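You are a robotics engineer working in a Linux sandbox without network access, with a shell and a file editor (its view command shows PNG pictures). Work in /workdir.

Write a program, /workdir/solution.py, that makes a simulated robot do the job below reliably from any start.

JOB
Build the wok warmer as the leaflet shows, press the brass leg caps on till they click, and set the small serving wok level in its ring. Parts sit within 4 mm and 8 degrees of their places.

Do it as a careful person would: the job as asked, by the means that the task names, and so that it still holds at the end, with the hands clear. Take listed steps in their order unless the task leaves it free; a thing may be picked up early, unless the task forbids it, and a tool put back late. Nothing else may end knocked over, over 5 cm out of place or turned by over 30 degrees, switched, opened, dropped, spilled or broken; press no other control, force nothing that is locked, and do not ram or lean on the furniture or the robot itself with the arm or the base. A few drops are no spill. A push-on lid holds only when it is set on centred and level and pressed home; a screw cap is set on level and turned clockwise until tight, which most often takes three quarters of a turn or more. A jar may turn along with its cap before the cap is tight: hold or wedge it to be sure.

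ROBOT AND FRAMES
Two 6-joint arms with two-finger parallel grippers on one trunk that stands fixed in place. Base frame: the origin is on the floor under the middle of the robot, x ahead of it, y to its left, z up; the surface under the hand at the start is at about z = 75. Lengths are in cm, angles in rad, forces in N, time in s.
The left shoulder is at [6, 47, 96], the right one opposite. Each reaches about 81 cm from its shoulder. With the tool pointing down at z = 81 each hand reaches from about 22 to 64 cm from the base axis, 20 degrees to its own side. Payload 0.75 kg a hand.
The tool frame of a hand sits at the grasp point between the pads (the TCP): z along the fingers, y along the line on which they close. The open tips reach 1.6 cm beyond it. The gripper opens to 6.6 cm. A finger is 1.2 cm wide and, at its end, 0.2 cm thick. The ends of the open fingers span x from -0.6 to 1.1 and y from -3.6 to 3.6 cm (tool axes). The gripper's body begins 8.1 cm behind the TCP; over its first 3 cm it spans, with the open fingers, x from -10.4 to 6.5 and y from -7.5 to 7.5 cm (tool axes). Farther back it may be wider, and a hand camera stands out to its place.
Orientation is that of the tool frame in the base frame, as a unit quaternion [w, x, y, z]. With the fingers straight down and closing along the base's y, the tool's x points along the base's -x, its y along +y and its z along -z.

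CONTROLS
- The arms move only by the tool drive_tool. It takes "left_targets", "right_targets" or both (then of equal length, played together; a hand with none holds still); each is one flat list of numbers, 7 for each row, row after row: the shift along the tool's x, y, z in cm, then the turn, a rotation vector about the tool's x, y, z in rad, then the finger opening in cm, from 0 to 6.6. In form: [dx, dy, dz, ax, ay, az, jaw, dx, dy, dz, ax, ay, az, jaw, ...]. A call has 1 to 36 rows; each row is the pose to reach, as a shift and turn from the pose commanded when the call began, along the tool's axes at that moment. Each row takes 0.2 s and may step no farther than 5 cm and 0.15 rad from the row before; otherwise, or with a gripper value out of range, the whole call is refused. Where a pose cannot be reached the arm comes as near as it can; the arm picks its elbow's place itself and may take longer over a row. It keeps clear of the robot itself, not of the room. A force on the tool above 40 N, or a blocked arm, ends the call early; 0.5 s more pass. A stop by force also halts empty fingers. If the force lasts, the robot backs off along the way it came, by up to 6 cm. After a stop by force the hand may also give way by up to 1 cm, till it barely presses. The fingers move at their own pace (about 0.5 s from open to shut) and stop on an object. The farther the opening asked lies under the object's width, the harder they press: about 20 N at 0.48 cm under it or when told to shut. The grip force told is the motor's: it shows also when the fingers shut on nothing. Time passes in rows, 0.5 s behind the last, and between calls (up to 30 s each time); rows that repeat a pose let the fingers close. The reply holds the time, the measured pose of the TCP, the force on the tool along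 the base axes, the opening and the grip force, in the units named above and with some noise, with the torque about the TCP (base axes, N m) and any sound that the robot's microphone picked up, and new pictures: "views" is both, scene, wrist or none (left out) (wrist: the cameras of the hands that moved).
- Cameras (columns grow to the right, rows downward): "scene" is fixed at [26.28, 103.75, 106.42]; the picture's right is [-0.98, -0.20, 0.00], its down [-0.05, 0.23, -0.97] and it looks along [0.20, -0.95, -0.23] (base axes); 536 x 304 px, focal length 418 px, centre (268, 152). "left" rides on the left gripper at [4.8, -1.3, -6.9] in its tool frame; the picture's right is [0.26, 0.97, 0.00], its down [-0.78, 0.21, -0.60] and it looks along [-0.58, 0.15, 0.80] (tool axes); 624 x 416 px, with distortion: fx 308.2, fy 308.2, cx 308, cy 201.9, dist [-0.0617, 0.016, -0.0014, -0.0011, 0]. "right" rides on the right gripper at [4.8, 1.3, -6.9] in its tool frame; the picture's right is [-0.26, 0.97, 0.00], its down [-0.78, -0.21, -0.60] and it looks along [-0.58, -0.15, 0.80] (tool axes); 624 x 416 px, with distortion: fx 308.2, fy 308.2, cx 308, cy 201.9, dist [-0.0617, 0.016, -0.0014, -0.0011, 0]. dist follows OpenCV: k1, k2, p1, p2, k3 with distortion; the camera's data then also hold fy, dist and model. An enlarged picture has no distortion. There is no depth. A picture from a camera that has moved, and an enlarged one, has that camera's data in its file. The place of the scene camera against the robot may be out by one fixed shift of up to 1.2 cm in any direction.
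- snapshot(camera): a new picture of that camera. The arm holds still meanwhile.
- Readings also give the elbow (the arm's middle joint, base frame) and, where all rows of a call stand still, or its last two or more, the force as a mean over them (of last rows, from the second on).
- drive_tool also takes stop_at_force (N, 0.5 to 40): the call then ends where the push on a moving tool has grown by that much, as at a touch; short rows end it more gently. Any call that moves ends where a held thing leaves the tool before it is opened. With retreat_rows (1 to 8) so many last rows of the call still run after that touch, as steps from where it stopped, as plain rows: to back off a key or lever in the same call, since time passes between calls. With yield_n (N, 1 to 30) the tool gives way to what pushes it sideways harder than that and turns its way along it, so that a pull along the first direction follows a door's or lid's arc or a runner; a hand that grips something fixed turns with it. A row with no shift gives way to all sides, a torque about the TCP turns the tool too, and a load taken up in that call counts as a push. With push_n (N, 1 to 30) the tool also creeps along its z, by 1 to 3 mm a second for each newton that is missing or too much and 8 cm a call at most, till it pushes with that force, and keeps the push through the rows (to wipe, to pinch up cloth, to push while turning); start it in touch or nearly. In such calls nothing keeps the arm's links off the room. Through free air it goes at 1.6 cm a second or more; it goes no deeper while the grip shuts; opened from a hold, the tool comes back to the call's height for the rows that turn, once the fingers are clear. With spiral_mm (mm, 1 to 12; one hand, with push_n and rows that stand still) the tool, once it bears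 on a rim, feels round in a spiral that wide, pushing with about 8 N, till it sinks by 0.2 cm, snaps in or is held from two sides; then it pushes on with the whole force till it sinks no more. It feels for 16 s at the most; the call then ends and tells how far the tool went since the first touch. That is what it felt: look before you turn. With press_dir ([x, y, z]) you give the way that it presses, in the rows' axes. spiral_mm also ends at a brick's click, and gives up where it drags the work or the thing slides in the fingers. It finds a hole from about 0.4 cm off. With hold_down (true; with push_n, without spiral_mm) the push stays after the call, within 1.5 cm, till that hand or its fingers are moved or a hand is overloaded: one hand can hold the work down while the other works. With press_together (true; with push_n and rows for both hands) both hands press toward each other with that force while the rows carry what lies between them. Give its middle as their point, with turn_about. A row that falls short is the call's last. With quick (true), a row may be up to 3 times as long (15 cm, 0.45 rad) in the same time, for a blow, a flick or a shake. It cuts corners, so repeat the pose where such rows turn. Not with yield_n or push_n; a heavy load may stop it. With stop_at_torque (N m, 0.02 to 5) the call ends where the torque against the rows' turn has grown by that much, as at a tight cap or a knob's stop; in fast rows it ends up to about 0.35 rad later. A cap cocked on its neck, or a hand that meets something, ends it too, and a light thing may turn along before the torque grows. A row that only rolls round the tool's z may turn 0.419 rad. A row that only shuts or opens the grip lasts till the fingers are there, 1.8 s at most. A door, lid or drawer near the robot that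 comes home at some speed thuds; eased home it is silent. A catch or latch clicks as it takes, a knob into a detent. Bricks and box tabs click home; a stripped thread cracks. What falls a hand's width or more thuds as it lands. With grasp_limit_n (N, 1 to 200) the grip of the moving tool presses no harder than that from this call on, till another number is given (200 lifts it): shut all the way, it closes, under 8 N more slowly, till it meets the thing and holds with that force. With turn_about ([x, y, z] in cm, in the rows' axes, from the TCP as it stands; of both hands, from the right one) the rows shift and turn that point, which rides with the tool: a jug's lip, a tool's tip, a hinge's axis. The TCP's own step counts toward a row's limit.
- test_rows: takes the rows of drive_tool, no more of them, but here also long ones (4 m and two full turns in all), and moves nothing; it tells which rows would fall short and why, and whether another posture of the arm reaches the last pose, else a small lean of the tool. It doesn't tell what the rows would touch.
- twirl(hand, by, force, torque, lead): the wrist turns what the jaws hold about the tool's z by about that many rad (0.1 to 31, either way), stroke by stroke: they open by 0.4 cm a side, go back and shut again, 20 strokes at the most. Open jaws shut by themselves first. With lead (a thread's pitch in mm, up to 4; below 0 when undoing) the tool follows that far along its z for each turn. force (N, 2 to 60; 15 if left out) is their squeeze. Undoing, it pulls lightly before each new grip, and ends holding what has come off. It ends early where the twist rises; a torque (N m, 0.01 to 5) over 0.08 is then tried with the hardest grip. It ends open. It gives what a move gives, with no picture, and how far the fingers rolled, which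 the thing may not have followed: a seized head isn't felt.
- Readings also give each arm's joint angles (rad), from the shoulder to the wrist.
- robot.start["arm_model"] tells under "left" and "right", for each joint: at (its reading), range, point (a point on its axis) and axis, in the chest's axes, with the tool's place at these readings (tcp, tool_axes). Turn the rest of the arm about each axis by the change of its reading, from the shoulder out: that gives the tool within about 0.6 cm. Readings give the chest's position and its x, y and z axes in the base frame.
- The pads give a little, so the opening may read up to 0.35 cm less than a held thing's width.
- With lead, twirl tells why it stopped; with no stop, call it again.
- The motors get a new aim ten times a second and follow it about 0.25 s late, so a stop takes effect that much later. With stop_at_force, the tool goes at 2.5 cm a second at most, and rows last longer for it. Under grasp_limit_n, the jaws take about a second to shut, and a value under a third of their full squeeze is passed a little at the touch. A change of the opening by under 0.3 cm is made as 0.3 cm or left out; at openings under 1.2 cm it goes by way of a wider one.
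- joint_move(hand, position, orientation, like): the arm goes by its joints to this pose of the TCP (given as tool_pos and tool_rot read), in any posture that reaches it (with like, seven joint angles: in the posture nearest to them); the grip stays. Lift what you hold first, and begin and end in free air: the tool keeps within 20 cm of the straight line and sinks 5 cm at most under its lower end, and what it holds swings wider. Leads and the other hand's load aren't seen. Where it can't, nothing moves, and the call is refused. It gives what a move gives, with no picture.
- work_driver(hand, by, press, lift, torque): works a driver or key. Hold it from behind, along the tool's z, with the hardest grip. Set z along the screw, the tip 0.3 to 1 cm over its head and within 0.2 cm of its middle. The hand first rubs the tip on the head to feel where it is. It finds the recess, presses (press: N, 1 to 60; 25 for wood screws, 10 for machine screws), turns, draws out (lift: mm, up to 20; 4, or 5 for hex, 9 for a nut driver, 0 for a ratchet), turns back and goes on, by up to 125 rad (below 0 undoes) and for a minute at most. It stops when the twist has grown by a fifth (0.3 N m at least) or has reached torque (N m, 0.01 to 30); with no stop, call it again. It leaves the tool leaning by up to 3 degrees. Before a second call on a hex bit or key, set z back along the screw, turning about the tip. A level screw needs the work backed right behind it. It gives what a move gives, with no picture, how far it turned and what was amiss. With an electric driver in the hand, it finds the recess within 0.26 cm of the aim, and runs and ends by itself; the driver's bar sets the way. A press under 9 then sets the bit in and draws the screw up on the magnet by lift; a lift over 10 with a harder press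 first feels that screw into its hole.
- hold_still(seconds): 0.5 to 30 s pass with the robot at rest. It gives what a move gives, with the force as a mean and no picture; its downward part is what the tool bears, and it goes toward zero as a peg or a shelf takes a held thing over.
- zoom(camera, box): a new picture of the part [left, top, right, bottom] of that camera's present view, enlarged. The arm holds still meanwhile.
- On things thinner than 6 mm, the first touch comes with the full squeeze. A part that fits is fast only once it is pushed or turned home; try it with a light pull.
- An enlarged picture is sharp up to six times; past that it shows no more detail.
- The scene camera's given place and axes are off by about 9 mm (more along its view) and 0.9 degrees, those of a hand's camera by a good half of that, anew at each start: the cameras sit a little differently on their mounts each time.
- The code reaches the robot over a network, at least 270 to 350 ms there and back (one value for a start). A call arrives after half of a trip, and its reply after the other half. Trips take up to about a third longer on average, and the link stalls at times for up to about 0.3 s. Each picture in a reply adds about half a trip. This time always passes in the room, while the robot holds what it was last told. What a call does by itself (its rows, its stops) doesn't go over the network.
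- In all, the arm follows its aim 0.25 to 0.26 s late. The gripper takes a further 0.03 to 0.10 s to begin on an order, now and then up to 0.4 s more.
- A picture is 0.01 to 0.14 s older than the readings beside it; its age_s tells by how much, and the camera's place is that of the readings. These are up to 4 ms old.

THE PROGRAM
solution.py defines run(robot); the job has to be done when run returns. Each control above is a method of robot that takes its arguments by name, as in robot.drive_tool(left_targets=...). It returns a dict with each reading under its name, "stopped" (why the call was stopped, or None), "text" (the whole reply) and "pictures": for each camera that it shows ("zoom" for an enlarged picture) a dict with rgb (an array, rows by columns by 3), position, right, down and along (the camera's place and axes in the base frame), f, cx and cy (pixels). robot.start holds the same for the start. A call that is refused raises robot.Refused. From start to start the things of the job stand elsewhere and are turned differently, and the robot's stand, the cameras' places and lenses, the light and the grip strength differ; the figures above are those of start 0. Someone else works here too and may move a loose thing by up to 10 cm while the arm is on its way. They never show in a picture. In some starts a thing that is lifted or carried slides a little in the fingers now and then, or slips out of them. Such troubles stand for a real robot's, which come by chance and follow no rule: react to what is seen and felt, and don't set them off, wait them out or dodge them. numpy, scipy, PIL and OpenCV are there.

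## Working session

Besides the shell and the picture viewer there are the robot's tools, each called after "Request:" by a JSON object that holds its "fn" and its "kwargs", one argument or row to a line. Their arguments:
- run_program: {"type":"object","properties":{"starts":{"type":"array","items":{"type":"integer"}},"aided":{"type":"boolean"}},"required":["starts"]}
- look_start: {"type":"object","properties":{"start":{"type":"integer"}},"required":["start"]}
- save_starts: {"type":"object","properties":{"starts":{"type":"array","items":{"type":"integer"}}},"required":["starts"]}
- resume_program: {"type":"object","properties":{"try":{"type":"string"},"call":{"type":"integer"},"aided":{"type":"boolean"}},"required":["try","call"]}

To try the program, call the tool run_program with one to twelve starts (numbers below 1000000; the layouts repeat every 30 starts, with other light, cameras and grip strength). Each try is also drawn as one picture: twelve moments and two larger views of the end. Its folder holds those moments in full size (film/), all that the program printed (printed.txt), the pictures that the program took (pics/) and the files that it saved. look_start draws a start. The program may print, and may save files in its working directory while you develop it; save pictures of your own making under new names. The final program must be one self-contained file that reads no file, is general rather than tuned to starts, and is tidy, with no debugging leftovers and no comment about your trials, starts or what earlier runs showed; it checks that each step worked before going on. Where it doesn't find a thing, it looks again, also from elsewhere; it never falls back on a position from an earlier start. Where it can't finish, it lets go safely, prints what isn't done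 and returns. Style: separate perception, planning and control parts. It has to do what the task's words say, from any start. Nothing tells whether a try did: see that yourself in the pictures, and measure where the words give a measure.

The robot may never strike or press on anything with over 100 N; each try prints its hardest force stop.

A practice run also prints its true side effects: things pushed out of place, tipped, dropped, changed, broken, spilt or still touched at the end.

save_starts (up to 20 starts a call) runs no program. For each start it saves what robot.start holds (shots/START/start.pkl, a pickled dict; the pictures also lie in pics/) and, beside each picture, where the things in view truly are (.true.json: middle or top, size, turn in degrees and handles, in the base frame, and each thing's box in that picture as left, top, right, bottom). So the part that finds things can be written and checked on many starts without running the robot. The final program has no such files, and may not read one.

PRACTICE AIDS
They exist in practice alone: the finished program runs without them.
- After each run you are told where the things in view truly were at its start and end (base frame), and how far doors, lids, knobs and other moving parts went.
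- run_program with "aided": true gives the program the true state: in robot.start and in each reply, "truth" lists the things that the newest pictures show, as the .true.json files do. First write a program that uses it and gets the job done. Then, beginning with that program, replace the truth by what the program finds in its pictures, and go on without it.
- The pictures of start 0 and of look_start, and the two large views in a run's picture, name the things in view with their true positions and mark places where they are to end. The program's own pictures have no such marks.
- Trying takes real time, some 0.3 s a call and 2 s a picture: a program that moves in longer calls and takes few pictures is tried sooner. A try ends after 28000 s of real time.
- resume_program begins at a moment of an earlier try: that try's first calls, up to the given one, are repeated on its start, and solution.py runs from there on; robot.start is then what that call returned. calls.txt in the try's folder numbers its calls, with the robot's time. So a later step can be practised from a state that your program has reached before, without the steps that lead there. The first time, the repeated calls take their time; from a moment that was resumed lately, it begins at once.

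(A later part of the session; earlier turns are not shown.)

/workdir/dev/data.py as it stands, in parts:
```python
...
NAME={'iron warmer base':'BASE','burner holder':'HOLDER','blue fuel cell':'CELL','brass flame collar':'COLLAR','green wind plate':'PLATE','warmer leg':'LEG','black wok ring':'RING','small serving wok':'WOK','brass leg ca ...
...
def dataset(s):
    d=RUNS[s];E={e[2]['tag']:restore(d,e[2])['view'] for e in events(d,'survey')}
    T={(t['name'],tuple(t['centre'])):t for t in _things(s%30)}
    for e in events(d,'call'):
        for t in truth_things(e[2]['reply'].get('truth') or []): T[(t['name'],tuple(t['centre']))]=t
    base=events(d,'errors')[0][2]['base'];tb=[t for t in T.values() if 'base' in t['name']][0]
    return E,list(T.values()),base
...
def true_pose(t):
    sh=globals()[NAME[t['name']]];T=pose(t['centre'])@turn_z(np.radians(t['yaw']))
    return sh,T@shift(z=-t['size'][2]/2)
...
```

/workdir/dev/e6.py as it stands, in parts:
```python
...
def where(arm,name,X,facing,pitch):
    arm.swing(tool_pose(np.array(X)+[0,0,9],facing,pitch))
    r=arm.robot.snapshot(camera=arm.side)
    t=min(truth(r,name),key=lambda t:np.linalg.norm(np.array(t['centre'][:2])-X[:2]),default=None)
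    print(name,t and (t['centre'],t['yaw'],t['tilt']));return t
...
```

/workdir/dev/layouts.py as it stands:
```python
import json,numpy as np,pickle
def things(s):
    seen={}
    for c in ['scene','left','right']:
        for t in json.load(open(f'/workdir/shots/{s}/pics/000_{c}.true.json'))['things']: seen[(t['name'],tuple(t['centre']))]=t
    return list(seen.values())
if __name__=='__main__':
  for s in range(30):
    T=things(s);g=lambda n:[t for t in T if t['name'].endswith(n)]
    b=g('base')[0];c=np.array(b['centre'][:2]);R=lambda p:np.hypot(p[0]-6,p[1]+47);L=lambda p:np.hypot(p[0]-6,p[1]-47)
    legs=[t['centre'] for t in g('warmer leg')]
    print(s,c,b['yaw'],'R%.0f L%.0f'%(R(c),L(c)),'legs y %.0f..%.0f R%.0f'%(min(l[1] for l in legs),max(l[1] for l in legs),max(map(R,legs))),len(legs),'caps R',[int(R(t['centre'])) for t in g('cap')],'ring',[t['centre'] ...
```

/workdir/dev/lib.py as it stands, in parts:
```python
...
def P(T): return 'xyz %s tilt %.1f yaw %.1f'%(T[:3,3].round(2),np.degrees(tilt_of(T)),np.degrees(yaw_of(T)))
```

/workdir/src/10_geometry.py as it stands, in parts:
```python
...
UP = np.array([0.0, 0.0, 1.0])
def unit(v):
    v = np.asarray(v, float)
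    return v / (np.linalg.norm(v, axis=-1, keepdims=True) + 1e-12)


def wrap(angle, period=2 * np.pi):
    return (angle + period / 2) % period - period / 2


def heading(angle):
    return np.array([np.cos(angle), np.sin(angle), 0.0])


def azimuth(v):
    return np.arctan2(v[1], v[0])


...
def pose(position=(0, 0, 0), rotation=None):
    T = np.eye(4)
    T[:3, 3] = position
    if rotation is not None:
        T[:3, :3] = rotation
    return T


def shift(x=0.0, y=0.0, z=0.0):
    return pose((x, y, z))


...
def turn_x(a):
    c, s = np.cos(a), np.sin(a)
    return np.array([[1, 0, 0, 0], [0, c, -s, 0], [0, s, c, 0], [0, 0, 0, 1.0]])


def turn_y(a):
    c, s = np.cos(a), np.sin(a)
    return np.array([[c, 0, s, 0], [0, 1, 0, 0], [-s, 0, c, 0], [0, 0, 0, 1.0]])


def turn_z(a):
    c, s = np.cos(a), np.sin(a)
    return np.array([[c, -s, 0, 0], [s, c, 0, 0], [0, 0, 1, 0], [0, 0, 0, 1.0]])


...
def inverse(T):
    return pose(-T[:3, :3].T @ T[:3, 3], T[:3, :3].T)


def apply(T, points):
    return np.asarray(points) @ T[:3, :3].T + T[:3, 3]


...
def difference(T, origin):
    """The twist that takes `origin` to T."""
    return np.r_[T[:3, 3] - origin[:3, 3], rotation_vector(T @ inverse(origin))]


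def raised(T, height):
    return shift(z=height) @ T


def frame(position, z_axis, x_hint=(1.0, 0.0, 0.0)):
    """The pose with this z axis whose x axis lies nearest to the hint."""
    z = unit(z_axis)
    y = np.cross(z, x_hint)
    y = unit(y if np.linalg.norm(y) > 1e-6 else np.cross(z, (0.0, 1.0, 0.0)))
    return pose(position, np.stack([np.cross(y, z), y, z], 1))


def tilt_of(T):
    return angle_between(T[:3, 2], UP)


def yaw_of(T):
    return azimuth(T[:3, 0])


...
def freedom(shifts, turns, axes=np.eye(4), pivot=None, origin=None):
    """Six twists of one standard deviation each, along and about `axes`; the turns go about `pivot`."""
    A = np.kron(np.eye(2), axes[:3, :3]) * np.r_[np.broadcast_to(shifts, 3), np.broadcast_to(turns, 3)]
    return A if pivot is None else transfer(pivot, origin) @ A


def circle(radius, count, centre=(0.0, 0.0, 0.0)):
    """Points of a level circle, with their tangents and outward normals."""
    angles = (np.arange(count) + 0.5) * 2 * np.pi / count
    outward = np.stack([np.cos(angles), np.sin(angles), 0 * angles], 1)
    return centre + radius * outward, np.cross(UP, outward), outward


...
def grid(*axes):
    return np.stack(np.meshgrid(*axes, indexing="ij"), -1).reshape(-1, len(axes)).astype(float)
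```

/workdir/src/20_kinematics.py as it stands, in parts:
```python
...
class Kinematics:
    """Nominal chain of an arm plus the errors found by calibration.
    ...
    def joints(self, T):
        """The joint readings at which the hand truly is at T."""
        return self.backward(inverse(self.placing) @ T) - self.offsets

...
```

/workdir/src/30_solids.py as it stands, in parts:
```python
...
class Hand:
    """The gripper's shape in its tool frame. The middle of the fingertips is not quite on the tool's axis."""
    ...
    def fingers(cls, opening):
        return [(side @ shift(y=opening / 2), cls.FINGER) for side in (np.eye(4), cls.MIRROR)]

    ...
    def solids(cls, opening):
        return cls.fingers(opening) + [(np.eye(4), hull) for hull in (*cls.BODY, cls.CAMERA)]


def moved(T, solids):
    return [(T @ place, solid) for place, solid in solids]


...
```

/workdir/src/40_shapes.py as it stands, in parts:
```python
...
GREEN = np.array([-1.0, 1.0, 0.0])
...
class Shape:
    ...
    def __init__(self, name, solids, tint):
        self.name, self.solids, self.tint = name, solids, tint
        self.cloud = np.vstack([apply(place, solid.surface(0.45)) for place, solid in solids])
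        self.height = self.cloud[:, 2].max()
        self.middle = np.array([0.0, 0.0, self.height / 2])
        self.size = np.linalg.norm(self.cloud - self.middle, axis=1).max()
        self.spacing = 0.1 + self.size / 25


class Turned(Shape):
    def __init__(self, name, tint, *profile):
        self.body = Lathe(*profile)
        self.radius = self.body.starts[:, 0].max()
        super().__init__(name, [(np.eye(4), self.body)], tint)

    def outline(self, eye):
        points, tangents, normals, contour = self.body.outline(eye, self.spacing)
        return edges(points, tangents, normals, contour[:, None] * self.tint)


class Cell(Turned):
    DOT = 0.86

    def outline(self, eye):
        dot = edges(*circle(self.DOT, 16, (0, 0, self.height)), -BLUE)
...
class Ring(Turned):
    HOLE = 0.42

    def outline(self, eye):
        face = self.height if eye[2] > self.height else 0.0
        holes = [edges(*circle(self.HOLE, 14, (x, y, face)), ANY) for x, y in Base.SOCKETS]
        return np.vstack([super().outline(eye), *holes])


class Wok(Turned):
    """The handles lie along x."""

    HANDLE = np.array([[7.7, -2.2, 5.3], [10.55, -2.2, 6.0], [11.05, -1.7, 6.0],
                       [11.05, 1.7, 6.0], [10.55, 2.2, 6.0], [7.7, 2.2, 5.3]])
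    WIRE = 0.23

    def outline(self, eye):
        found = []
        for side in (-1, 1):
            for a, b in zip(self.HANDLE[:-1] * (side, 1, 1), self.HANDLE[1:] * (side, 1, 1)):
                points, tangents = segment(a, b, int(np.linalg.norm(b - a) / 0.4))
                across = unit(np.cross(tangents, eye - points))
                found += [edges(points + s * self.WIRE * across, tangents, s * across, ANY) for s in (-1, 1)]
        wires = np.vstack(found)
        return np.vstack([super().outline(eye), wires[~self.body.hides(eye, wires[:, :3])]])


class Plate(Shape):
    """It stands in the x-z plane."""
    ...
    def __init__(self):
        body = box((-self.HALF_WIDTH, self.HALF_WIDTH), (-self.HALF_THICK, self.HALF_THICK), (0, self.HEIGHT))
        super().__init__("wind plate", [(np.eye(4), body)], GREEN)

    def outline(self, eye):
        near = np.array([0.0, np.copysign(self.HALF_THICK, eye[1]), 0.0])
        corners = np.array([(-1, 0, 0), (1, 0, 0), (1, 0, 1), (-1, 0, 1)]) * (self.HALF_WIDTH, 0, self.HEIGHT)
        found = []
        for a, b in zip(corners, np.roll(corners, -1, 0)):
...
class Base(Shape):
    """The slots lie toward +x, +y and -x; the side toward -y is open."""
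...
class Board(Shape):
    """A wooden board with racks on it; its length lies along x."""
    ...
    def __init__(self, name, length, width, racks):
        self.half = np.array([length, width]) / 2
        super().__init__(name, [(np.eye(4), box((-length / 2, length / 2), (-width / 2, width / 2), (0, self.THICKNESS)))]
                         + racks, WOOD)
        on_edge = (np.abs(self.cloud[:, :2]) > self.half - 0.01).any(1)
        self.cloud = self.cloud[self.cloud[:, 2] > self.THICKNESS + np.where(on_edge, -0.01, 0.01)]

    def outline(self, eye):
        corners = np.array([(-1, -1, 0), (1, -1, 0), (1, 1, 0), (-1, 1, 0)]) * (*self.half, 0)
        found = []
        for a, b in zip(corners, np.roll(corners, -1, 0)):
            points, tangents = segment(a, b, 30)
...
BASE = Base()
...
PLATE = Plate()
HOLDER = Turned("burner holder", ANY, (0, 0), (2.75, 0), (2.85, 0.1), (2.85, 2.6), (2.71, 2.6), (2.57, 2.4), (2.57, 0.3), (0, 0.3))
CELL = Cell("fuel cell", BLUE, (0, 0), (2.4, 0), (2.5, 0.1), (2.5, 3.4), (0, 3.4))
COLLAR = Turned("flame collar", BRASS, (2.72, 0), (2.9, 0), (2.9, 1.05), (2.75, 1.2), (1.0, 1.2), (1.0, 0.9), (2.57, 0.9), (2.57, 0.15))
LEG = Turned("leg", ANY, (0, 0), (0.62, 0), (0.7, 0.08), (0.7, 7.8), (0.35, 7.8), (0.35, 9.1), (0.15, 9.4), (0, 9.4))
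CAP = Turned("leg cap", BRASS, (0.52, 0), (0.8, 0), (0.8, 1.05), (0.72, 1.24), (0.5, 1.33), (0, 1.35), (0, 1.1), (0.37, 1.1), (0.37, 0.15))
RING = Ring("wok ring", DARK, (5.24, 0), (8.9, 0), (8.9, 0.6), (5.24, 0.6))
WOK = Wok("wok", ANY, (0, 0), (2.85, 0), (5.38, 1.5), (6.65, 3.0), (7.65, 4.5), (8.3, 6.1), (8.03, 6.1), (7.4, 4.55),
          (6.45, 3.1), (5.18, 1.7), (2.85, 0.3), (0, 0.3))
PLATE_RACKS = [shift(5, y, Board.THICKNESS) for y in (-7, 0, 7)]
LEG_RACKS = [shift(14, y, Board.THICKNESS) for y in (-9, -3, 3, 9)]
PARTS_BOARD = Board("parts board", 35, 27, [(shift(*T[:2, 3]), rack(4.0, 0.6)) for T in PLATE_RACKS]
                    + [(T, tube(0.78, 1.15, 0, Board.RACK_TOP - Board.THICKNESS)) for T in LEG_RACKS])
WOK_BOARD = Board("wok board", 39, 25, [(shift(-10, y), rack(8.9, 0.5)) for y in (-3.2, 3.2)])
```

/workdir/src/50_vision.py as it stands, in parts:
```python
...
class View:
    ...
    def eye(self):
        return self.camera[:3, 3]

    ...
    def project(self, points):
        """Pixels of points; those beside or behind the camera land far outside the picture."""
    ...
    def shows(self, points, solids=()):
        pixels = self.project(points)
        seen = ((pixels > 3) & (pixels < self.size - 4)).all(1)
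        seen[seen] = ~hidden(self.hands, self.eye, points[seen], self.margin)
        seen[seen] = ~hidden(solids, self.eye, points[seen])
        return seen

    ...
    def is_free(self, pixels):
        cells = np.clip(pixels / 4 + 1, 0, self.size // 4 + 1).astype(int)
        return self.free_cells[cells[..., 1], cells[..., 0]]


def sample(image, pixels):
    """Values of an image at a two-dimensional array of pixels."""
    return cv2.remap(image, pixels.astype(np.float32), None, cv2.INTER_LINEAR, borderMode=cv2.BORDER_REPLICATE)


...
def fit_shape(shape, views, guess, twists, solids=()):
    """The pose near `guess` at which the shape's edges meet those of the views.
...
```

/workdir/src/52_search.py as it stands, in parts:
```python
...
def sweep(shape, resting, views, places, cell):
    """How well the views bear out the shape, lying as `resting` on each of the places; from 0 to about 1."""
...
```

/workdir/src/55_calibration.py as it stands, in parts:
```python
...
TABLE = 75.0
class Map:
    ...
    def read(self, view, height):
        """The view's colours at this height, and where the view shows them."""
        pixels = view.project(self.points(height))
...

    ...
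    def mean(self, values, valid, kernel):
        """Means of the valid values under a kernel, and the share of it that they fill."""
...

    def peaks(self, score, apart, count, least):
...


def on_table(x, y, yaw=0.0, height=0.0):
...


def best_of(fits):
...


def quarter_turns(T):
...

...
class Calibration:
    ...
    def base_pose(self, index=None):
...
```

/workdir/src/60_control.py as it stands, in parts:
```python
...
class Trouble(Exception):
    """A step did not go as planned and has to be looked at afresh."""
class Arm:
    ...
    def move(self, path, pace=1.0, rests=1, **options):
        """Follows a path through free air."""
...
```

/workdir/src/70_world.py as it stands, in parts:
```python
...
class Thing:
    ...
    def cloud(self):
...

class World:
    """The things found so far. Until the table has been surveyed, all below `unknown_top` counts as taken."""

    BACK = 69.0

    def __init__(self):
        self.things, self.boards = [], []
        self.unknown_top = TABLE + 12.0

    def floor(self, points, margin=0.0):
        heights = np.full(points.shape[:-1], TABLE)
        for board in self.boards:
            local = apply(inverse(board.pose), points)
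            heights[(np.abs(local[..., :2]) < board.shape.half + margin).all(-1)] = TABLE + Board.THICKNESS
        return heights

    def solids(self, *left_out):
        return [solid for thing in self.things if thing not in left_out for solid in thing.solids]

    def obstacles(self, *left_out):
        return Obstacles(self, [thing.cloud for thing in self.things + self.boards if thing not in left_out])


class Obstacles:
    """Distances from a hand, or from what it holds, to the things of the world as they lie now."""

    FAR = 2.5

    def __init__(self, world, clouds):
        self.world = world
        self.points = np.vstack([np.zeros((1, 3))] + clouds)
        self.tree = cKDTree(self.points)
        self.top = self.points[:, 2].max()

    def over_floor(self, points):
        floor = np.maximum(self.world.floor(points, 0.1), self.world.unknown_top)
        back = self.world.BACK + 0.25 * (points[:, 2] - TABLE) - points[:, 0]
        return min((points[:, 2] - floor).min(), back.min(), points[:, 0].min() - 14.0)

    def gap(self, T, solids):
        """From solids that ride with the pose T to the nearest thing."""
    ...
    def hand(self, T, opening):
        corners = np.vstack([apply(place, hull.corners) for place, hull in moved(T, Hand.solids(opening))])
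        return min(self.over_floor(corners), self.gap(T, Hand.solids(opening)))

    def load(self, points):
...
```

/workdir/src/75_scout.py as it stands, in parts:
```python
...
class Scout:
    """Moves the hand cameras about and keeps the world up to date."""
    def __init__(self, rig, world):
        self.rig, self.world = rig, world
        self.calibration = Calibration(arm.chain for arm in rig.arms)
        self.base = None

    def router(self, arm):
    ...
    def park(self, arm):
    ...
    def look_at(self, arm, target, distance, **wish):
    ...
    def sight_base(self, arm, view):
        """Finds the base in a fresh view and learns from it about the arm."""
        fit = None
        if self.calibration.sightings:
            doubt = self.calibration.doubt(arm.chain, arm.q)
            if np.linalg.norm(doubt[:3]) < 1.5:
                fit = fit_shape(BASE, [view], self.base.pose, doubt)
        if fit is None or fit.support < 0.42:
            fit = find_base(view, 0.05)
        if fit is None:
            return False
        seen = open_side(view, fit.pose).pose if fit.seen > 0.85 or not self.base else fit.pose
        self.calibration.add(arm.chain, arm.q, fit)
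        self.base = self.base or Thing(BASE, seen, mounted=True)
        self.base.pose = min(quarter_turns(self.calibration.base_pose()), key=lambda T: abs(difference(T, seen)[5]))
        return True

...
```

```bash
cd /workdir; python - <<'EOF'
p='/workdir/src/40_shapes.py'
s=open(p).read()
s=s.replace('''        self.spacing = 0.1 + self.size / 25
''','''        self.spacing = 0.1 + self.size / 25
        self.faint = 0.1 if tint.any() else 0.04  # a contrast that only half counts as an edge of it

    def resting(self, turned):
        """The shape turned like this, lying on z = 0 with its middle over the origin."""
        middle = apply(turned, self.middle)
        return shift(-middle[0], -middle[1], -apply(turned, self.cloud)[:, 2].min()) @ turned

    def lying(self, count=12):
        return [self.resting(turn_z(2 * np.pi * k / count) @ turn_x(np.pi / 2)) for k in range(count)]

    def standing(self):
        return [np.eye(4)]

    def restings(self):
        """All ways in which it may come to rest."""
        return self.standing() + [self.resting(turn_x(np.pi))] + self.lying()
''')
s=s.replace('''    HOLE = 0.42

''','''    HOLE = 0.42

    def standing(self):
        """Flat, or on battens."""
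        return [shift(z=z) @ turn_z(a) for z in (0, 1.2) for a in np.arange(4) * np.pi / 8]

    restings = standing

''')
s=s.replace('''    WIRE = 0.23

''','''    WIRE = 0.23

    def standing(self):
        return [turn_z(a) for a in np.arange(10) * np.pi / 10]

    restings = standing

''')
s=s.replace('''        super().__init__("wind plate", [(np.eye(4), body)], GREEN)

''','''        super().__init__("wind plate", [(np.eye(4), body)], GREEN)

    def restings(self):
        return self.lying(24)

''')
s=s.replace('''        self.cloud = self.cloud[self.cloud[:, 2] > self.THICKNESS + np.where(on_edge, -0.01, 0.01)]
''','''        self.cloud = self.cloud[self.cloud[:, 2] > self.THICKNESS + np.where(on_edge, -0.01, 0.01)]
        self.solids = racks

    def standing(self):
        return [turn_z(a) for a in np.linspace(-0.18, 0.18, 7)]
''')
open(p,'w').write(s)

p='/workdir/src/70_world.py'
s=open(p).read()
a=s.index('class World:');b=s.index('class Obstacles:')
s=s[:a]+'''class World:
    """The things found so far. Until the table has been surveyed, all below `unknown_top` counts as taken."""

    def __init__(self):
        self.things, self.boards = [], []
        self.base = None
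        self.clutter = np.zeros((0, 3))
        self.unknown_top = TABLE + 12.0
        self.front, self.back = 25.0, 69.0

    def all_of(self, shape):
        return [thing for thing in self.things if thing.shape is shape]

    def place_base(self, T):
        """Moves the base, and all that is mounted on it."""
        if self.base is None:
            self.base = Thing(BASE, T, mounted=True)
            self.things.append(self.base)
        change = T @ inverse(self.base.pose)
        for thing in self.things:
            if thing.mounted:
                thing.pose = change @ thing.pose

    def floor(self, points, margin=0.0):
        heights = np.full(points.shape[:-1], TABLE)
        for board in self.boards:
            local = apply(inverse(board.pose), points)
            heights[(np.abs(local[..., :2]) < board.shape.half + margin).all(-1)] = TABLE + Board.THICKNESS
        if self.base:
            on_base = np.linalg.norm(points[..., :2] - self.base.pose[:2, 3], axis=-1) < Base.RADIUS + margin
            heights[on_base] = TABLE + Base.FLOOR
        return heights

    def solids(self, *left_out):
        return [solid for thing in self.things + self.boards if thing not in left_out for solid in thing.solids]

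    def obstacles(self, *left_out):
        return Obstacles(self, [self.clutter] + [thing.cloud for thing in self.things + self.boards if thing not in left_out])


'''+s[b:]
s=s.replace('''        floor = np.maximum(self.world.floor(points, 0.1), self.world.unknown_top)
        back = self.world.BACK + 0.25 * (points[:, 2] - TABLE) - points[:, 0]
        return min((points[:, 2] - floor).min(), back.min(), points[:, 0].min() - 14.0)
''','''        """From sets of points (..., n, 3) to the floor, to what leans at the back and to the robot's trunk."""
        floor = np.maximum(self.world.floor(points, 0.1), self.world.unknown_top)
        back = self.world.back + 0.25 * (points[..., 2] - TABLE) - points[..., 0]
        return np.minimum(np.minimum(points[..., 2] - floor, back), points[..., 0] - 14.0).min(-1)
''')
s=s.replace('''        corners = np.vstack([apply(place, hull.corners) for place, hull in moved(T, Hand.solids(opening))])
        return min(self.over_floor(corners), self.gap(T, Hand.solids(opening)))''','''        return min(self.over_floor(apply(T, Hand.corners(opening))), self.gap(T, Hand.solids(opening)))''')
open(p,'w').write(s)

p='/workdir/src/30_solids.py'
s=open(p).read()
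s=s.replace('''        return cls.fingers(opening) + [(np.eye(4), hull) for hull in (*cls.BODY, cls.CAMERA)]
''','''        return cls.fingers(opening) + [(np.eye(4), hull) for hull in (*cls.BODY, cls.CAMERA)]

    @classmethod
    def corners(cls, opening):
        return np.vstack([apply(place, hull.corners) for place, hull in cls.solids(opening)])
''')
open(p,'w').write(s)

p='/workdir/src/10_geometry.py'
s=open(p).read()
s=s.replace('''    return np.asarray(points) @ T[:3, :3].T + T[:3, 3]
''','''    """The points moved by a pose, or by each of an array of poses."""
    return np.asarray(points) @ np.swapaxes(T[..., :3, :3], -1, -2) + (T[:3, 3] if T.ndim == 2 else T[..., None, :3, 3])
''')
s=s.replace('''def raised(T, height):''','''def level_distance(a, b):
    return np.linalg.norm(np.asarray(a)[..., :2] - np.asarray(b)[..., :2], axis=-1)


def turns_about_z(count):
    return np.array([turn_z(2 * np.pi * k / count) for k in range(count)])


def raised(T, height):''')
open(p,'w').write(s)
EOF
cat > src/72_grips.py <<'EOF'
# ----------------------------------------------------------------------------
# Planning: ways to hold each part, and the choice among them
# ----------------------------------------------------------------------------

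def pinch(pitch, bite):
    """A hand in the x-z plane whose pads meet at the origin, `bite` behind the tips."""
    return turn_y(np.pi - pitch) @ shift(-Hand.TIP_X, 0, bite - Hand.TIP_Z)


class Grips:
    """Tool poses in a part's frame with their costs; each may be turned by any of the part's symmetries."""

    def __init__(self, width, opening, symmetries, choices):
        self.width, self.opening, self.symmetries = width, opening, symmetries
        self.poses, self.costs = (np.array(a) for a in zip(*choices))


def grips_across(shape, heights, bites, room):
    """Across a turned part; earlier heights and bites are the better ones."""
    pitches = np.radians(np.r_[0:60:10, 60:180:15])
    return Grips(2 * shape.radius, min(2 * shape.radius + room, Hand.WIDEST), turns_about_z(24),
                 [(shift(z=height) @ pinch(pitch, bite), 0.3 * i + 0.5 * j + 0.6 * min(pitch ** 2, 2))
                  for i, height in enumerate(heights) for j, bite in enumerate(bites) for pitch in np.r_[pitches, -pitches[1:]]])


GRIPS = {
    HOLDER: grips_across(HOLDER, (1.7, 2.0, 1.3), (0.6,), 1.0),
    CELL: grips_across(CELL, (3.1, 3.3, 2.6, 1.7), (0.5,), 1.4),
    COLLAR: grips_across(COLLAR, (0.75, 0.9, 0.45), (0.5,), 1.0),
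    LEG: grips_across(LEG, (6.6, 7.1, 6.0), (0.9, 0.3), 1.8),
    CAP: grips_across(CAP, (0.75, 0.9, 0.6), (0.5, 0.25), 1.5),
    PLATE: Grips(2 * Plate.HALF_THICK, 2.0, turns_about_z(2),
                 [(shift(x, 0, 4.7) @ pinch(pitch, 0.9), 0.6 * abs(x) + 0.6 * pitch ** 2)
                  for x in (0, -1.2, 1.2, -2.4, 2.4) for pitch in np.radians(np.arange(-70, 71, 10))]),
    RING: Grips(3.66, 5.2, turns_about_z(4),
                [(turn_z(a) @ shift(7.07, 0, 0.3) @ turn_z(side * np.pi / 2) @ pinch(pitch, 0.9), 3 * a ** 2 + 2 * pitch ** 2)
                 for a in (0, -0.2, 0.2, -0.4, 0.4) for side in (-1, 1) for pitch in np.radians(np.arange(-45, 46, 15))]),
    WOK: Grips(0.3, 3.0, turns_about_z(2),
               [(turn_z(a) @ shift(7.7, 0, 5.0) @ turn_y(0.48) @ turn_z(side * np.pi / 2) @ pinch(pitch, 0.9), 4 * pitch ** 2)
                for a in np.radians(np.arange(40, 141, 10)) for side in (-1, 1) for pitch in (0, -0.3, 0.3, -0.6, 0.6)]),
}
SOCKET_GRIPS = Grips(2 * Base.SOCKET[1], 3.3, turns_about_z(4),
                     [(shift(*Base.SOCKETS[3], Base.FLOOR + height) @ turn_z(a - 0.75 * np.pi) @ pinch(pitch, 0.5),
                       5 * (height - 0.8) + 0.3 * a ** 2) for height in (0.8, 1.0, 1.2)
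                      for a in np.linspace(-0.8, 0.8, 9) for pitch in np.radians(np.arange(0, 51, 10))])


class Options:
    """What each grip costs an arm on a part at pose T. Clearances are worked out only when they matter."""

    BACK, LIFT, LEAST_GAP = 4.0, 3.0, 0.12

    def __init__(self, arm, grips, T, obstacles, opening):
        self.arm, self.obstacles, self.opening = arm, obstacles, opening
        self.tools = T @ grips.symmetries[None] @ grips.poses[:, None]
        slack = np.min([arm.chain.slack(tools) for tools in
                        (self.tools, self.tools @ shift(z=-self.BACK), raised(self.tools, self.LIFT))], 0)
        q = arm.chain.joints(self.tools)
        self.costs = np.where(slack > 0.03, q[..., 3] ** 2 + 0.15 * q[..., 5] ** 2 + 0.15 / np.maximum(slack, 0.03), np.inf)
        within = np.isfinite(self.costs)
        self.costs[within] += np.where(obstacles.over_floor(apply(self.tools[within], Hand.corners(opening))) > self.LEAST_GAP, 0, np.inf)
        self.checked = np.zeros(self.costs.shape, bool)

    def best_tool(self, grip):
        return self.tools[grip, self.costs[grip].argmin()]

    def settled(self, grip):
        """Whether the cost of this grip is final; if not, it gets nearer to that."""
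        key = grip, self.costs[grip].argmin()
        if self.checked[key]:
            return True
        gap = min(self.obstacles.hand(self.tools[key] @ shift(z=-back), self.opening) for back in (0, 1.5, self.BACK))
        self.costs[key] += 0.25 / gap if gap > self.LEAST_GAP else np.inf
        self.checked[key] = True
        return False


def best_grip(costs, *ends):
    """The cheapest grip that serves at all the ends, and its cost; None if there is none."""
    while True:
        totals = costs + sum(end.costs.min(1) for end in ends)
        grip = totals.argmin()
        if not np.isfinite(totals[grip]):
            return None, np.inf
        if all([end.settled(grip) for end in ends]):
            return grip, totals[grip]
EOF
cat > src/74_planner.py <<'EOF'
# ----------------------------------------------------------------------------
# Planning: how a part gets to its place, and the base within reach
# ----------------------------------------------------------------------------

@dataclass
class Place:
    """Where a part may be set down. It first meets its counterpart `mouth` above that."""

    pose: np.ndarray
    mouth: float = 0.0


@dataclass
class Transfer:
    """One arm takes a part at tool pose `start` and lets go of it at tool pose `end`."""

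    arm: Arm
    start: np.ndarray
    end: np.ndarray
    place: Place
    cost: float


@dataclass
class Drag:
    """One arm grips a socket at tool pose `start` and draws the base along `way`."""

    arm: Arm
    start: np.ndarray
    way: np.ndarray
    length: float


class Planner:
    RELEASE = 1.2  # how much wider than the part the jaws go to let go

    def __init__(self, rig, world):
        self.rig, self.world = rig, world
        self.random = np.random.default_rng(0)

    def free_spots(self, thing):
        """Clear, flat spots: one handy for each arm, and one for both."""
        span = [board.pose[1, 3] for board in self.world.boards]
        spots = grid(np.arange(self.world.front + 5, self.world.back - 10, 1.5), np.arange(min(span) - 10, max(span), 1.5), (0,))
        spots[:, 2] = self.world.floor(spots)
        room = thing.shape.size + 1.5
        flat = np.ptp(self.world.floor(spots[:, None] + circle(room, 12)[0]), axis=1) == 0
        clear = self.world.obstacles(thing).tree.query(spots + 0.5 * UP)[0] > room + 1
        spots = spots[flat & clear]
        strains = [np.abs(level_distance(spots, arm.chain.shoulder) - 44) for arm in self.rig.arms]
        return [spots[strain.argmin()] for strain in (*strains, np.maximum(*strains)) if len(spots)]

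    def stopovers(self, thing):
        """Places where the part may be set down to be taken afresh."""
        base, board = self.world.base.pose, self.world.boards[0].pose
        holders = {LEG: [base @ shift(x, y, Base.FLOOR) for x, y in Base.SOCKETS] + [board @ T for T in LEG_RACKS],
                   PLATE: [base @ T @ shift(z=Base.FLOOR) for T in Base.SLOTS] + [board @ T for T in PLATE_RACKS]}
        places = [Place(T, 1.2) for T in holders.get(thing.shape, [])
                  if all(level_distance(T[:3, 3], other.pose[:3, 3]) > 1.5 for other in self.world.all_of(thing.shape))]
        restings = {LEG: LEG.lying(), PLATE: [], RING: turns_about_z(16)[:4], WOK: turns_about_z(12)[:6],
                    COLLAR: COLLAR.standing()}.get(thing.shape, thing.shape.standing() + thing.shape.lying())
        return places + [Place(pose(spot) @ resting) for spot in self.free_spots(thing) for resting in restings]

    def transfer(self, thing, goal, boldness=0.0):
        """The next move of a part toward its goal: straight there, or by way of a stopover.

        `boldness` shuffles the grips, so that one that has failed isn't tried over and over.
        """
        grips = GRIPS[thing.shape]
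        costs = grips.costs + boldness * self.random.random(len(grips.costs))
        obstacles = self.world.obstacles(thing)
        release = min(grips.width + self.RELEASE, grips.opening)
        starts = [Options(arm, grips, aligned(thing), obstacles, grips.opening) for arm in self.rig.arms]
        ends = [Options(arm, grips, goal.pose, obstacles, release) for arm in self.rig.arms]

        def cheapest(firsts, seconds, place):
            found = []
            for first, second in zip(firsts, seconds):
                grip, cost = best_grip(costs, first, second)
                if grip is not None:
                    found.append(Transfer(first.arm, first.best_tool(grip), second.best_tool(grip), place, cost))
            return min(found, key=lambda move: move.cost, default=None)

        direct = cheapest(starts, ends, goal)
        if direct:
            return direct
        detours = []
        for place in self.stopovers(thing):
            between = [Options(arm, grips, place.pose, obstacles, grips.opening) for arm in self.rig.arms]
            first = cheapest(starts, between, place)
            if first:
                second = cheapest(between, ends, goal)
                first.cost += second.cost if second else 100 * (1 + tilt_of(place.pose))
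                if second or tilt_of(place.pose) < tilt_of(thing.pose) - 0.5:
                    detours.append(first)
        if not detours:
            raise Trouble(f"no hand can bring the {thing.shape.name} to its place")
        return min(detours, key=lambda move: move.cost)

    def awkwardness(self, centres):
        """How badly a base at these centres lies for the arms."""
        left, right = (level_distance(centres, arm.chain.shoulder) for arm in self.rig.arms)
        return np.maximum(right - 53, 0) + 0.5 * np.maximum(left - 55, 0)

    def draws(self, centre, room):
        """(arm, way, ends) of the straight draws of the base from here. An arm is strong only toward its shoulder."""
        for arm in self.rig.arms:
            for angle in azimuth(arm.chain.shoulder - centre) + np.linspace(-0.36, 0.36, 7):
                lengths = np.arange(1, 15)
                ends = centre + lengths[:, None] * heading(angle)
                clear = np.logical_and.accumulate(room(ends) > np.minimum(0.9, room(centre[None]) - 0.1) + 0.05 * lengths)
                if clear[1]:
                    yield arm, heading(angle), ends[clear][1:]

    def drag(self):
        """The next draw that brings the base nearer to the arms, or None if none is worth while."""
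        base = self.world.base
        centre, tree = base.pose[:3, 3], cKDTree(self.world.obstacles(base).points[:, :2])

        def room(centres):
            return np.minimum(tree.query(centres[:, :2])[0], centres[:, 0] - self.world.front + 1) - Base.RADIUS

        choices = []
        for arm, way, ends in self.draws(centre, room):
            for end in ends:
                later = [self.awkwardness(second).min() + 1.5 for _, _, second in self.draws(end, room)]
                cost = min([self.awkwardness(end), *later]) + 0.1 * self.awkwardness(end)
                choices.append((cost, arm, way, level_distance(end, centre)))
        for cost, arm, way, length in sorted(choices, key=lambda choice: choice[0]):
            if cost > 1.1 * self.awkwardness(centre) - 1.5:
                break
            options = Options(arm, SOCKET_GRIPS, base.pose, self.world.obstacles(), SOCKET_GRIPS.opening)
            leading = unit((options.tools[..., :3, 3] - centre) * (1, 1, 0)) @ way
            options.costs += np.where(leading > 0.4, 6 * (1 - leading), np.inf)
            options.costs[arm.chain.slack(pose(length * way) @ options.tools) < 0.05] = np.inf
            grip, _ = best_grip(SOCKET_GRIPS.costs, options)
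            if grip is not None:
                return Drag(arm, options.best_tool(grip), way, length)
        return None


def aligned(thing):
    """The thing's pose; a round part is turned so that its x axis points up the slope."""
    if len(GRIPS[thing.shape].symmetries) < 24 or tilt_of(thing.pose) < 0.05:
        return thing.pose
    return frame(thing.pose[:3, 3], thing.pose[:3, 2], UP)
EOF
python - <<'EOF'
p='/workdir/src/75_scout.py'
s=open(p).read()
s=s.replace("        self.base = None\n","        self.views = []\n")
s=s.replace('''        self.base = self.base or Thing(BASE, seen, mounted=True)
        self.base.pose = min(quarter_turns(self.calibration.base_pose()), key=lambda T: abs(difference(T, seen)[5]))
''','''        self.world.place_base(min(quarter_turns(self.calibration.base_pose()), key=lambda T: abs(difference(T, seen)[5])))
''')
s=s.replace("self.base","self.world.base")
s+='''
    def refine(self, thing, views, twists, count=4):
        """Fits a thing, near where it is believed to be, to the views that show it best."""
        points, solids = thing.cloud[::len(thing.shape.cloud) // 40 + 1], self.world.solids(thing)
        merits = [view.shows(points).mean() ** 2 / np.linalg.norm(view.eye - thing.centre) for view in views]
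        best = [views[k] for k in np.argsort(merits)[::-1][:count] if merits[k] > 0.3 * max(merits)]
        return fit_shape(thing.shape, best or views[:1], thing.pose, twists, solids)

    def search(self, shape, views, centre, reach, restings, count=1):
        """Up to `count` things of this shape, not known yet, that the views show within `reach` of the centre."""
        cell = 0.28 + shape.size / 45
        places = grid(*[np.arange(-r, r, cell) + c for c, r in zip(centre, np.broadcast_to(reach, 2))], (TABLE,))
        places = places[(places[:, 0] > self.world.front - 1) & (places[:, 0] < self.world.back)]
        if not isinstance(shape, Board):
            places[:, 2] = self.world.floor(places)
            for other in self.world.things:
                if isinstance(other.shape, Turned):
                    places = places[level_distance(places, other.centre) > 0.8 * other.shape.radius + 0.3]
        scores = np.array([sweep(shape, resting, views, places, cell) for resting in restings])
        found = []
        for k in peaks(places, scores.max(0) - 0.11, 1.5 * shape.size, count + 2):
            guess = Thing(shape, pose(places[k]) @ restings[scores[:, k].argmax()])
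            tilt = 0.003 if isinstance(shape, Board) else min(0.12, 0.4 / shape.size)
            fit = self.refine(guess, views, freedom((0.4, 0.4, 0.25), (tilt, tilt, 0.12)))
            if fit.support > 0.3:
                found.append((fit.support * scores[:, k].max(), Thing(shape, fit.pose)))
        return [thing for _, thing in sorted(found, key=lambda pair: -pair[0])[:count]]

    def look_round(self, arm, centre, offsets, facing):
        return [self.look_at(arm, (*(centre[:2] + offset), TABLE + 1), 28, facing=facing + 0.02 * offset[1])
                for offset in np.array(offsets, float)]

    def find_board(self, arm, shape, side):
        """Looks over the board that lies to this side of the base; gives the views."""
        centre, views = np.array([48, self.world.base.pose[1, 3] + 28 * side]), []
        for offsets in ([(-15, -8), (-15, 8), (4, 8), (4, -8)], [(-6, 0), (12, 0), (-6, 16 * side), (-6, -16 * side)]):
            views += self.look_round(arm, centre, offsets, -0.15 * side)
            found = self.search(shape, views, centre, 16, shape.standing())
            if found:
                T = found[0].pose
                self.world.boards.append(Thing(shape, on_table(*T[:2, 3], yaw_of(T))))
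                return views
        raise Trouble(f"the {shape.name} is nowhere to be seen")

    def take_stock(self, views, board, wanted):
        """Adds the things on and round a board that are still missing; tells whether all are there now."""
        for shape, count in wanted.items():
            for rack in {PLATE: PLATE_RACKS, LEG: LEG_RACKS}.get(shape, []):
                thing = Thing(shape, board.pose @ rack)
                if all(level_distance(other.centre, thing.centre) > 2 for other in self.world.all_of(shape)):
                    if self.refine(thing, views, freedom(0.15, 0.015)).support > 0.25:
                        self.world.things.append(thing)
            for restings in (shape.standing(), shape.restings()):
                missing = count - len(self.world.all_of(shape))
                if missing > 0:
                    self.world.things += self.search(shape, views, board.pose[:2, 3], board.shape.half + 11, restings, missing)
        return all(len(self.world.all_of(shape)) >= count for shape, count in wanted.items())

    def find_clutter(self, views):
        """Strongly coloured stuff on the bare table, such as cloth, which the fingers are to keep out of."""
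        cells = grid(np.arange(self.world.front, self.world.back, 0.5), np.arange(-70, 60, 0.5), (TABLE + 0.5,))
        cells = cells[self.world.floor(cells, 1.5) == TABLE]
        cells = cells[self.world.obstacles().tree.query(cells)[0] > 1.2]
        coloured, shown = np.zeros((2, len(cells)))
        for view in views:
            pixels = view.project(cells)[None]
            colours = sample(view.colours(1.6), pixels)[0]
            shown += view.is_free(pixels)[0]
            coloured += view.is_free(pixels)[0] & (colours @ GREEN > 0.25)
        cells = cells[(coloured > 0) & (coloured == shown)]
        self.world.clutter = np.vstack([cells, cells + UP])

    def survey(self):
        left, right = self.rig.arms
        views = self.find_board(right, PARTS_BOARD, -1)
        board = self.world.boards[0]
        centre = board.pose[:3, 3]
        self.world.front, self.world.back = centre[0] - board.shape.half[0] - 4, centre[0] + board.shape.half[0] + 4
        parts = {CELL: 1, COLLAR: 1, HOLDER: 1, PLATE: 3, LEG: 4, CAP: 4}
        for offsets, facing in (([(13, -9), (14, 5), (-3, -17), (-5, 15)], 0.2), ([(-18, 0), (0, 0), (17, -13), (15, 13)], 0.6),
                                ([(-16, -18), (-16, 18), (5, 22), (5, -22), (19, 0)], -0.3)):
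            views += self.look_round(right, centre, offsets, facing)
            if self.take_stock(views, board, parts):
                break
        self.find_clutter(views)
        self.park(right)
        views = self.find_board(left, WOK_BOARD, 1)
        board = self.world.boards[1]
        for offsets in ([(-10, 0), (10, 0)], [(-10, -15), (10, -15), (0, 15)]):
            views += self.look_round(left, board.pose[:3, 3], offsets, -0.1)
            if self.take_stock(views, board, {RING: 1, WOK: 1}):
                break
        self.world.unknown_top = TABLE
'''
open(p,'w').write(s)
EOF
cat > dev/sv.py <<'EOF'
from data import *
class FakeArm:
    def __init__(s,side,st): s.side=side;s.chain=Kinematics(side,st)
class FakeRig:
    def __init__(s,st): s.left,s.right=s.arms=(FakeArm('left',st),FakeArm('right',st))
def offline(s,verbose=True):
    E,T,b=dataset(s);st=pickle.load(open('/workdir/shots/%d/start.pkl'%s,'rb'));rig=FakeRig(st);w=World();sc=Scout(rig,w);w.place_base(b)
    V=[E[k] for k in E if k[0] in 'ab']+[E['c1'],E['c2']];t0=time.time()
    B=sc.search(PARTS_BOARD,V,(48,b[1,3]-28),16,PARTS_BOARD.standing())[0].pose;w.boards.append(Thing(PARTS_BOARD,on_table(*B[:2,3],yaw_of(B))));w.front,w.back=B[0,3]-21.5,B[0,3]+21.5
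    ok=sc.take_stock(V,w.boards[0],{CELL: 1, COLLAR: 1, HOLDER: 1, PLATE: 3, LEG: 4, CAP: 4});sc.find_clutter(V)
    V=[E['w0'],E['w1']];B=sc.search(WOK_BOARD,V,(48,b[1,3]+28),16,WOK_BOARD.standing())[0].pose;w.boards.append(Thing(WOK_BOARD,on_table(*B[:2,3],yaw_of(B))))
    ok2=sc.take_stock(V,w.boards[1],{RING:1,WOK:1});w.unknown_top=TABLE
    off=b[:3,3]-true_pose([t for t in T if 'base' in t['name']][0])[1][:3,3];out=[]
    for th in w.things[1:]:
        c=[t for t in T if t['name'] in NAME and globals()[NAME[t['name']]] is th.shape];t=min(c,key=lambda t:np.linalg.norm(th.centre-t['centre']));e=th.centre-t['centre']
        dt=np.degrees(tilt_of(th.pose))-t['tilt'];dy=np.degrees(wrap(yaw_of(th.pose)-np.radians(t['yaw']),np.pi/2 if th.shape is RING else np.pi)) if th.shape in(RING,WOK,PLATE) else 0
        if np.linalg.norm(e[:2])>1.1 or abs(e[2])>.4 or abs(dt)>6 or abs(dy)>4: out.append('%s at %s err %s dtilt %.0f dyaw %.0f'%(th.shape.name,th.centre.round(1),e.round(1),dt,dy))
    if verbose: print(s,ok,ok2,len(w.things),'clutter',len(w.clutter)//2,w.clutter[:,1].max(initial=-99)-w.boards[0].pose[1,3],'%.0fs'%(time.time()-t0),out,flush=True)
    return rig,w
if __name__=='__main__':
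    for s in map(int,sys.argv[1].split(',')):
        rig,w=offline(s)
        pickle.dump(dict(things=[([k for k,v in globals().items() if v is t.shape][0],t.pose) for t in w.things],boards=[b.pose for b in w.boards],clutter=w.clutter,front=w.front,back=w.back),open('world_%d.pkl'%s,'wb'))
EOF
cd dev; (python sv.py 0,1,2,6,9,11 & python sv.py 18,21,25,26,27,28; wait) 2>&1 | cut -c1-400
```

```text
Traceback (most recent call last):
  File "/workdir/dev/sv.py", line 22, in <module>
    rig,w=offline(s)
          ~~~~~~~^^^
  File "/workdir/dev/sv.py", line 11, in offline
    V=[E['w0'],E['w1']];B=sc.search(WOK_BOARD,V,(48,b[1,3]+28),16,WOK_BOARD.standing())[0].pose;w.boards.append(Thing(WOK_BOARD,on_table(*B[:2,3],yaw_of(B))))
                          ~~~~~~~~~~~~~~~~~~~~~~~~~~~~~~~~~~~~~~~~~~~~~~~~~~~~~~~~~~~~~^^^
IndexError: list index out of range
18 True True 17 clutter 2263 -17.307123110253745 16s ['leg cap at [49.2 -9.4 76.6] err [-0.6 -0.1 -0. ] dtilt 9 dyaw 0', 'leg cap at [ 46.1 -28.1  76.6] err [-0.6 -0.3 -0. ] dtilt 8 dyaw 0', 'leg cap at [60.4 -5.9 76.4] err [-0.3 -0.1 -0.2] dtilt 11 dyaw 0', 'wok at [63.3 39.  78.6] err [-0.5 -0.  -0.4] dtilt 1 dyaw -46']
21 True True 17 clutter 2819 60.55741092031424 13s ['leg cap at [ 50.4 -24.8  76.7] err [ 0.3 -0.6  0.1] dtilt 11 dyaw 0', 'leg cap at [ 40.4 -32.7  76.6] err [ 0.3 -0.5  0. ] dtilt 11 dyaw 0', 'leg cap at [ 36.5 -13.2  76.9] err [-5.3  0.   0.3] dtilt 11 dyaw 0', 'leg cap at [ 42.3 -13.7  76.6] err [ 0.5 -0.5 -0. ] dtilt 7 dyaw 0']
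Traceback (most recent call last):
  File "/workdir/dev/sv.py", line 22, in <module>
    rig,w=offline(s)
          ~~~~~~~^^^
  File "/workdir/dev/sv.py", line 11, in offline
    V=[E['w0'],E['w1']];B=sc.search(WOK_BOARD,V,(48,b[1,3]+28),16,WOK_BOARD.standing())[0].pose;w.boards.append(Thing(WOK_BOARD,on_table(*B[:2,3],yaw_of(B))))
                          ~~~~~~~~~~~~~~~~~~~~~~~~~~~~~~~~~~~~~~~~~~~~~~~~~~~~~~~~~~~~~^^^
IndexError: list index out of range
```

```bash
cd /workdir; python - <<'EOF'
p='/workdir/src/75_scout.py'
s=open(p).read()
a=s.index("            guess = Thing(shape, pose(places[k])");b=s.index("        return [thing for _, thing in sorted(found")
s=s[:a]+'''            tilt = 0.003 if isinstance(shape, Board) else min(0.12, 0.4 / shape.size)
            likely = np.argsort(-scores[:, k])[:10 if shape in (RING, WOK) else 3]
            fit = best_of([self.refine(Thing(shape, pose(places[k]) @ restings[i]), views,
                                       freedom((0.4, 0.4, 0.25), (tilt, tilt, 0.1))) for i in likely])
            if fit.support > 0.3:
                found.append((fit.support * scores[:, k].max(), Thing(shape, fit.pose)))
'''+s[b:]
s=s.replace("(coloured > 0) & (coloured == shown)","(coloured > 1) & (coloured == shown)")
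open(p,'w').write(s)
EOF
cd dev; cat > sw2.py <<'EOF'
from data import *
for s in (0,1,2,6,9,11,25,26,27,28):
    E,T,b=dataset(s);V=[E['w0'],E['w1']];y=b[1,3];sh=WOK_BOARD
    pl=grid(np.arange(32,64,.8),np.arange(y+12,y+44,.8),(75,));R=sh.standing();S=np.array([sweep(sh,r,V,pl,.8) for r in R]);sc=S.max(0);I=peaks(pl,sc,3,3)
    f=fit_shape(sh,V,pose(pl[I[0]])@R[S[:,I[0]].argmax()],freedom((.4,.4,.25),(.003,.003,.1)))
    print(s,sc[I].round(2),P(f.pose),round(f.support,2),round(f.seen,2),[t['centre'] for t in T if 'wok board' in t['name']])
EOF
python sw2.py
```

```text
0 [0.11 0.1  0.09] xyz [46.19 43.94 75.26] tilt 0.0 yaw 1.5 0.55 0.72 []
1 [0.12 0.11 0.11] xyz [48.79 33.32 75.34] tilt 0.0 yaw 1.0 0.52 0.84 [[48.7, 33.2, 76.0]]
2 [0.14 0.12 0.1 ] xyz [50.54 36.63 75.37] tilt 0.1 yaw -2.6 0.53 0.87 [[49.5, 37.6, 76.0]]
6 [0.16 0.13 0.12] xyz [47.06 34.18 75.19] tilt 0.1 yaw -1.4 0.65 0.82 [[46.7, 34.0, 76.0]]
9 [0.14 0.13 0.11] xyz [48.52 34.75 75.22] tilt 0.0 yaw 2.8 0.63 0.86 [[48.2, 34.2, 76.0]]
11 [0.11 0.1  0.1 ] xyz [38.51 29.45 75.31] tilt 0.0 yaw -0.9 0.49 0.48 []
25 [0.1  0.08 0.07] xyz [48.32 33.83 75.33] tilt 0.1 yaw -0.3 0.56 0.82 [[48.3, 34.0, 76.0]]
26 [0.12 0.12 0.11] xyz [33.68 32.85 75.27] tilt 0.1 yaw 3.7 0.48 0.46 [[47.1, 33.3, 76.0]]
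27 [0.15 0.12 0.11] xyz [47.97 32.77 75.37] tilt 0.1 yaw -6.3 0.62 0.71 [[48.0, 33.0, 76.0]]
28 [0.15 0.14 0.12] xyz [54.44 24.18 75.14] tilt 0.1 yaw -2.6 0.6 0.75 []
```

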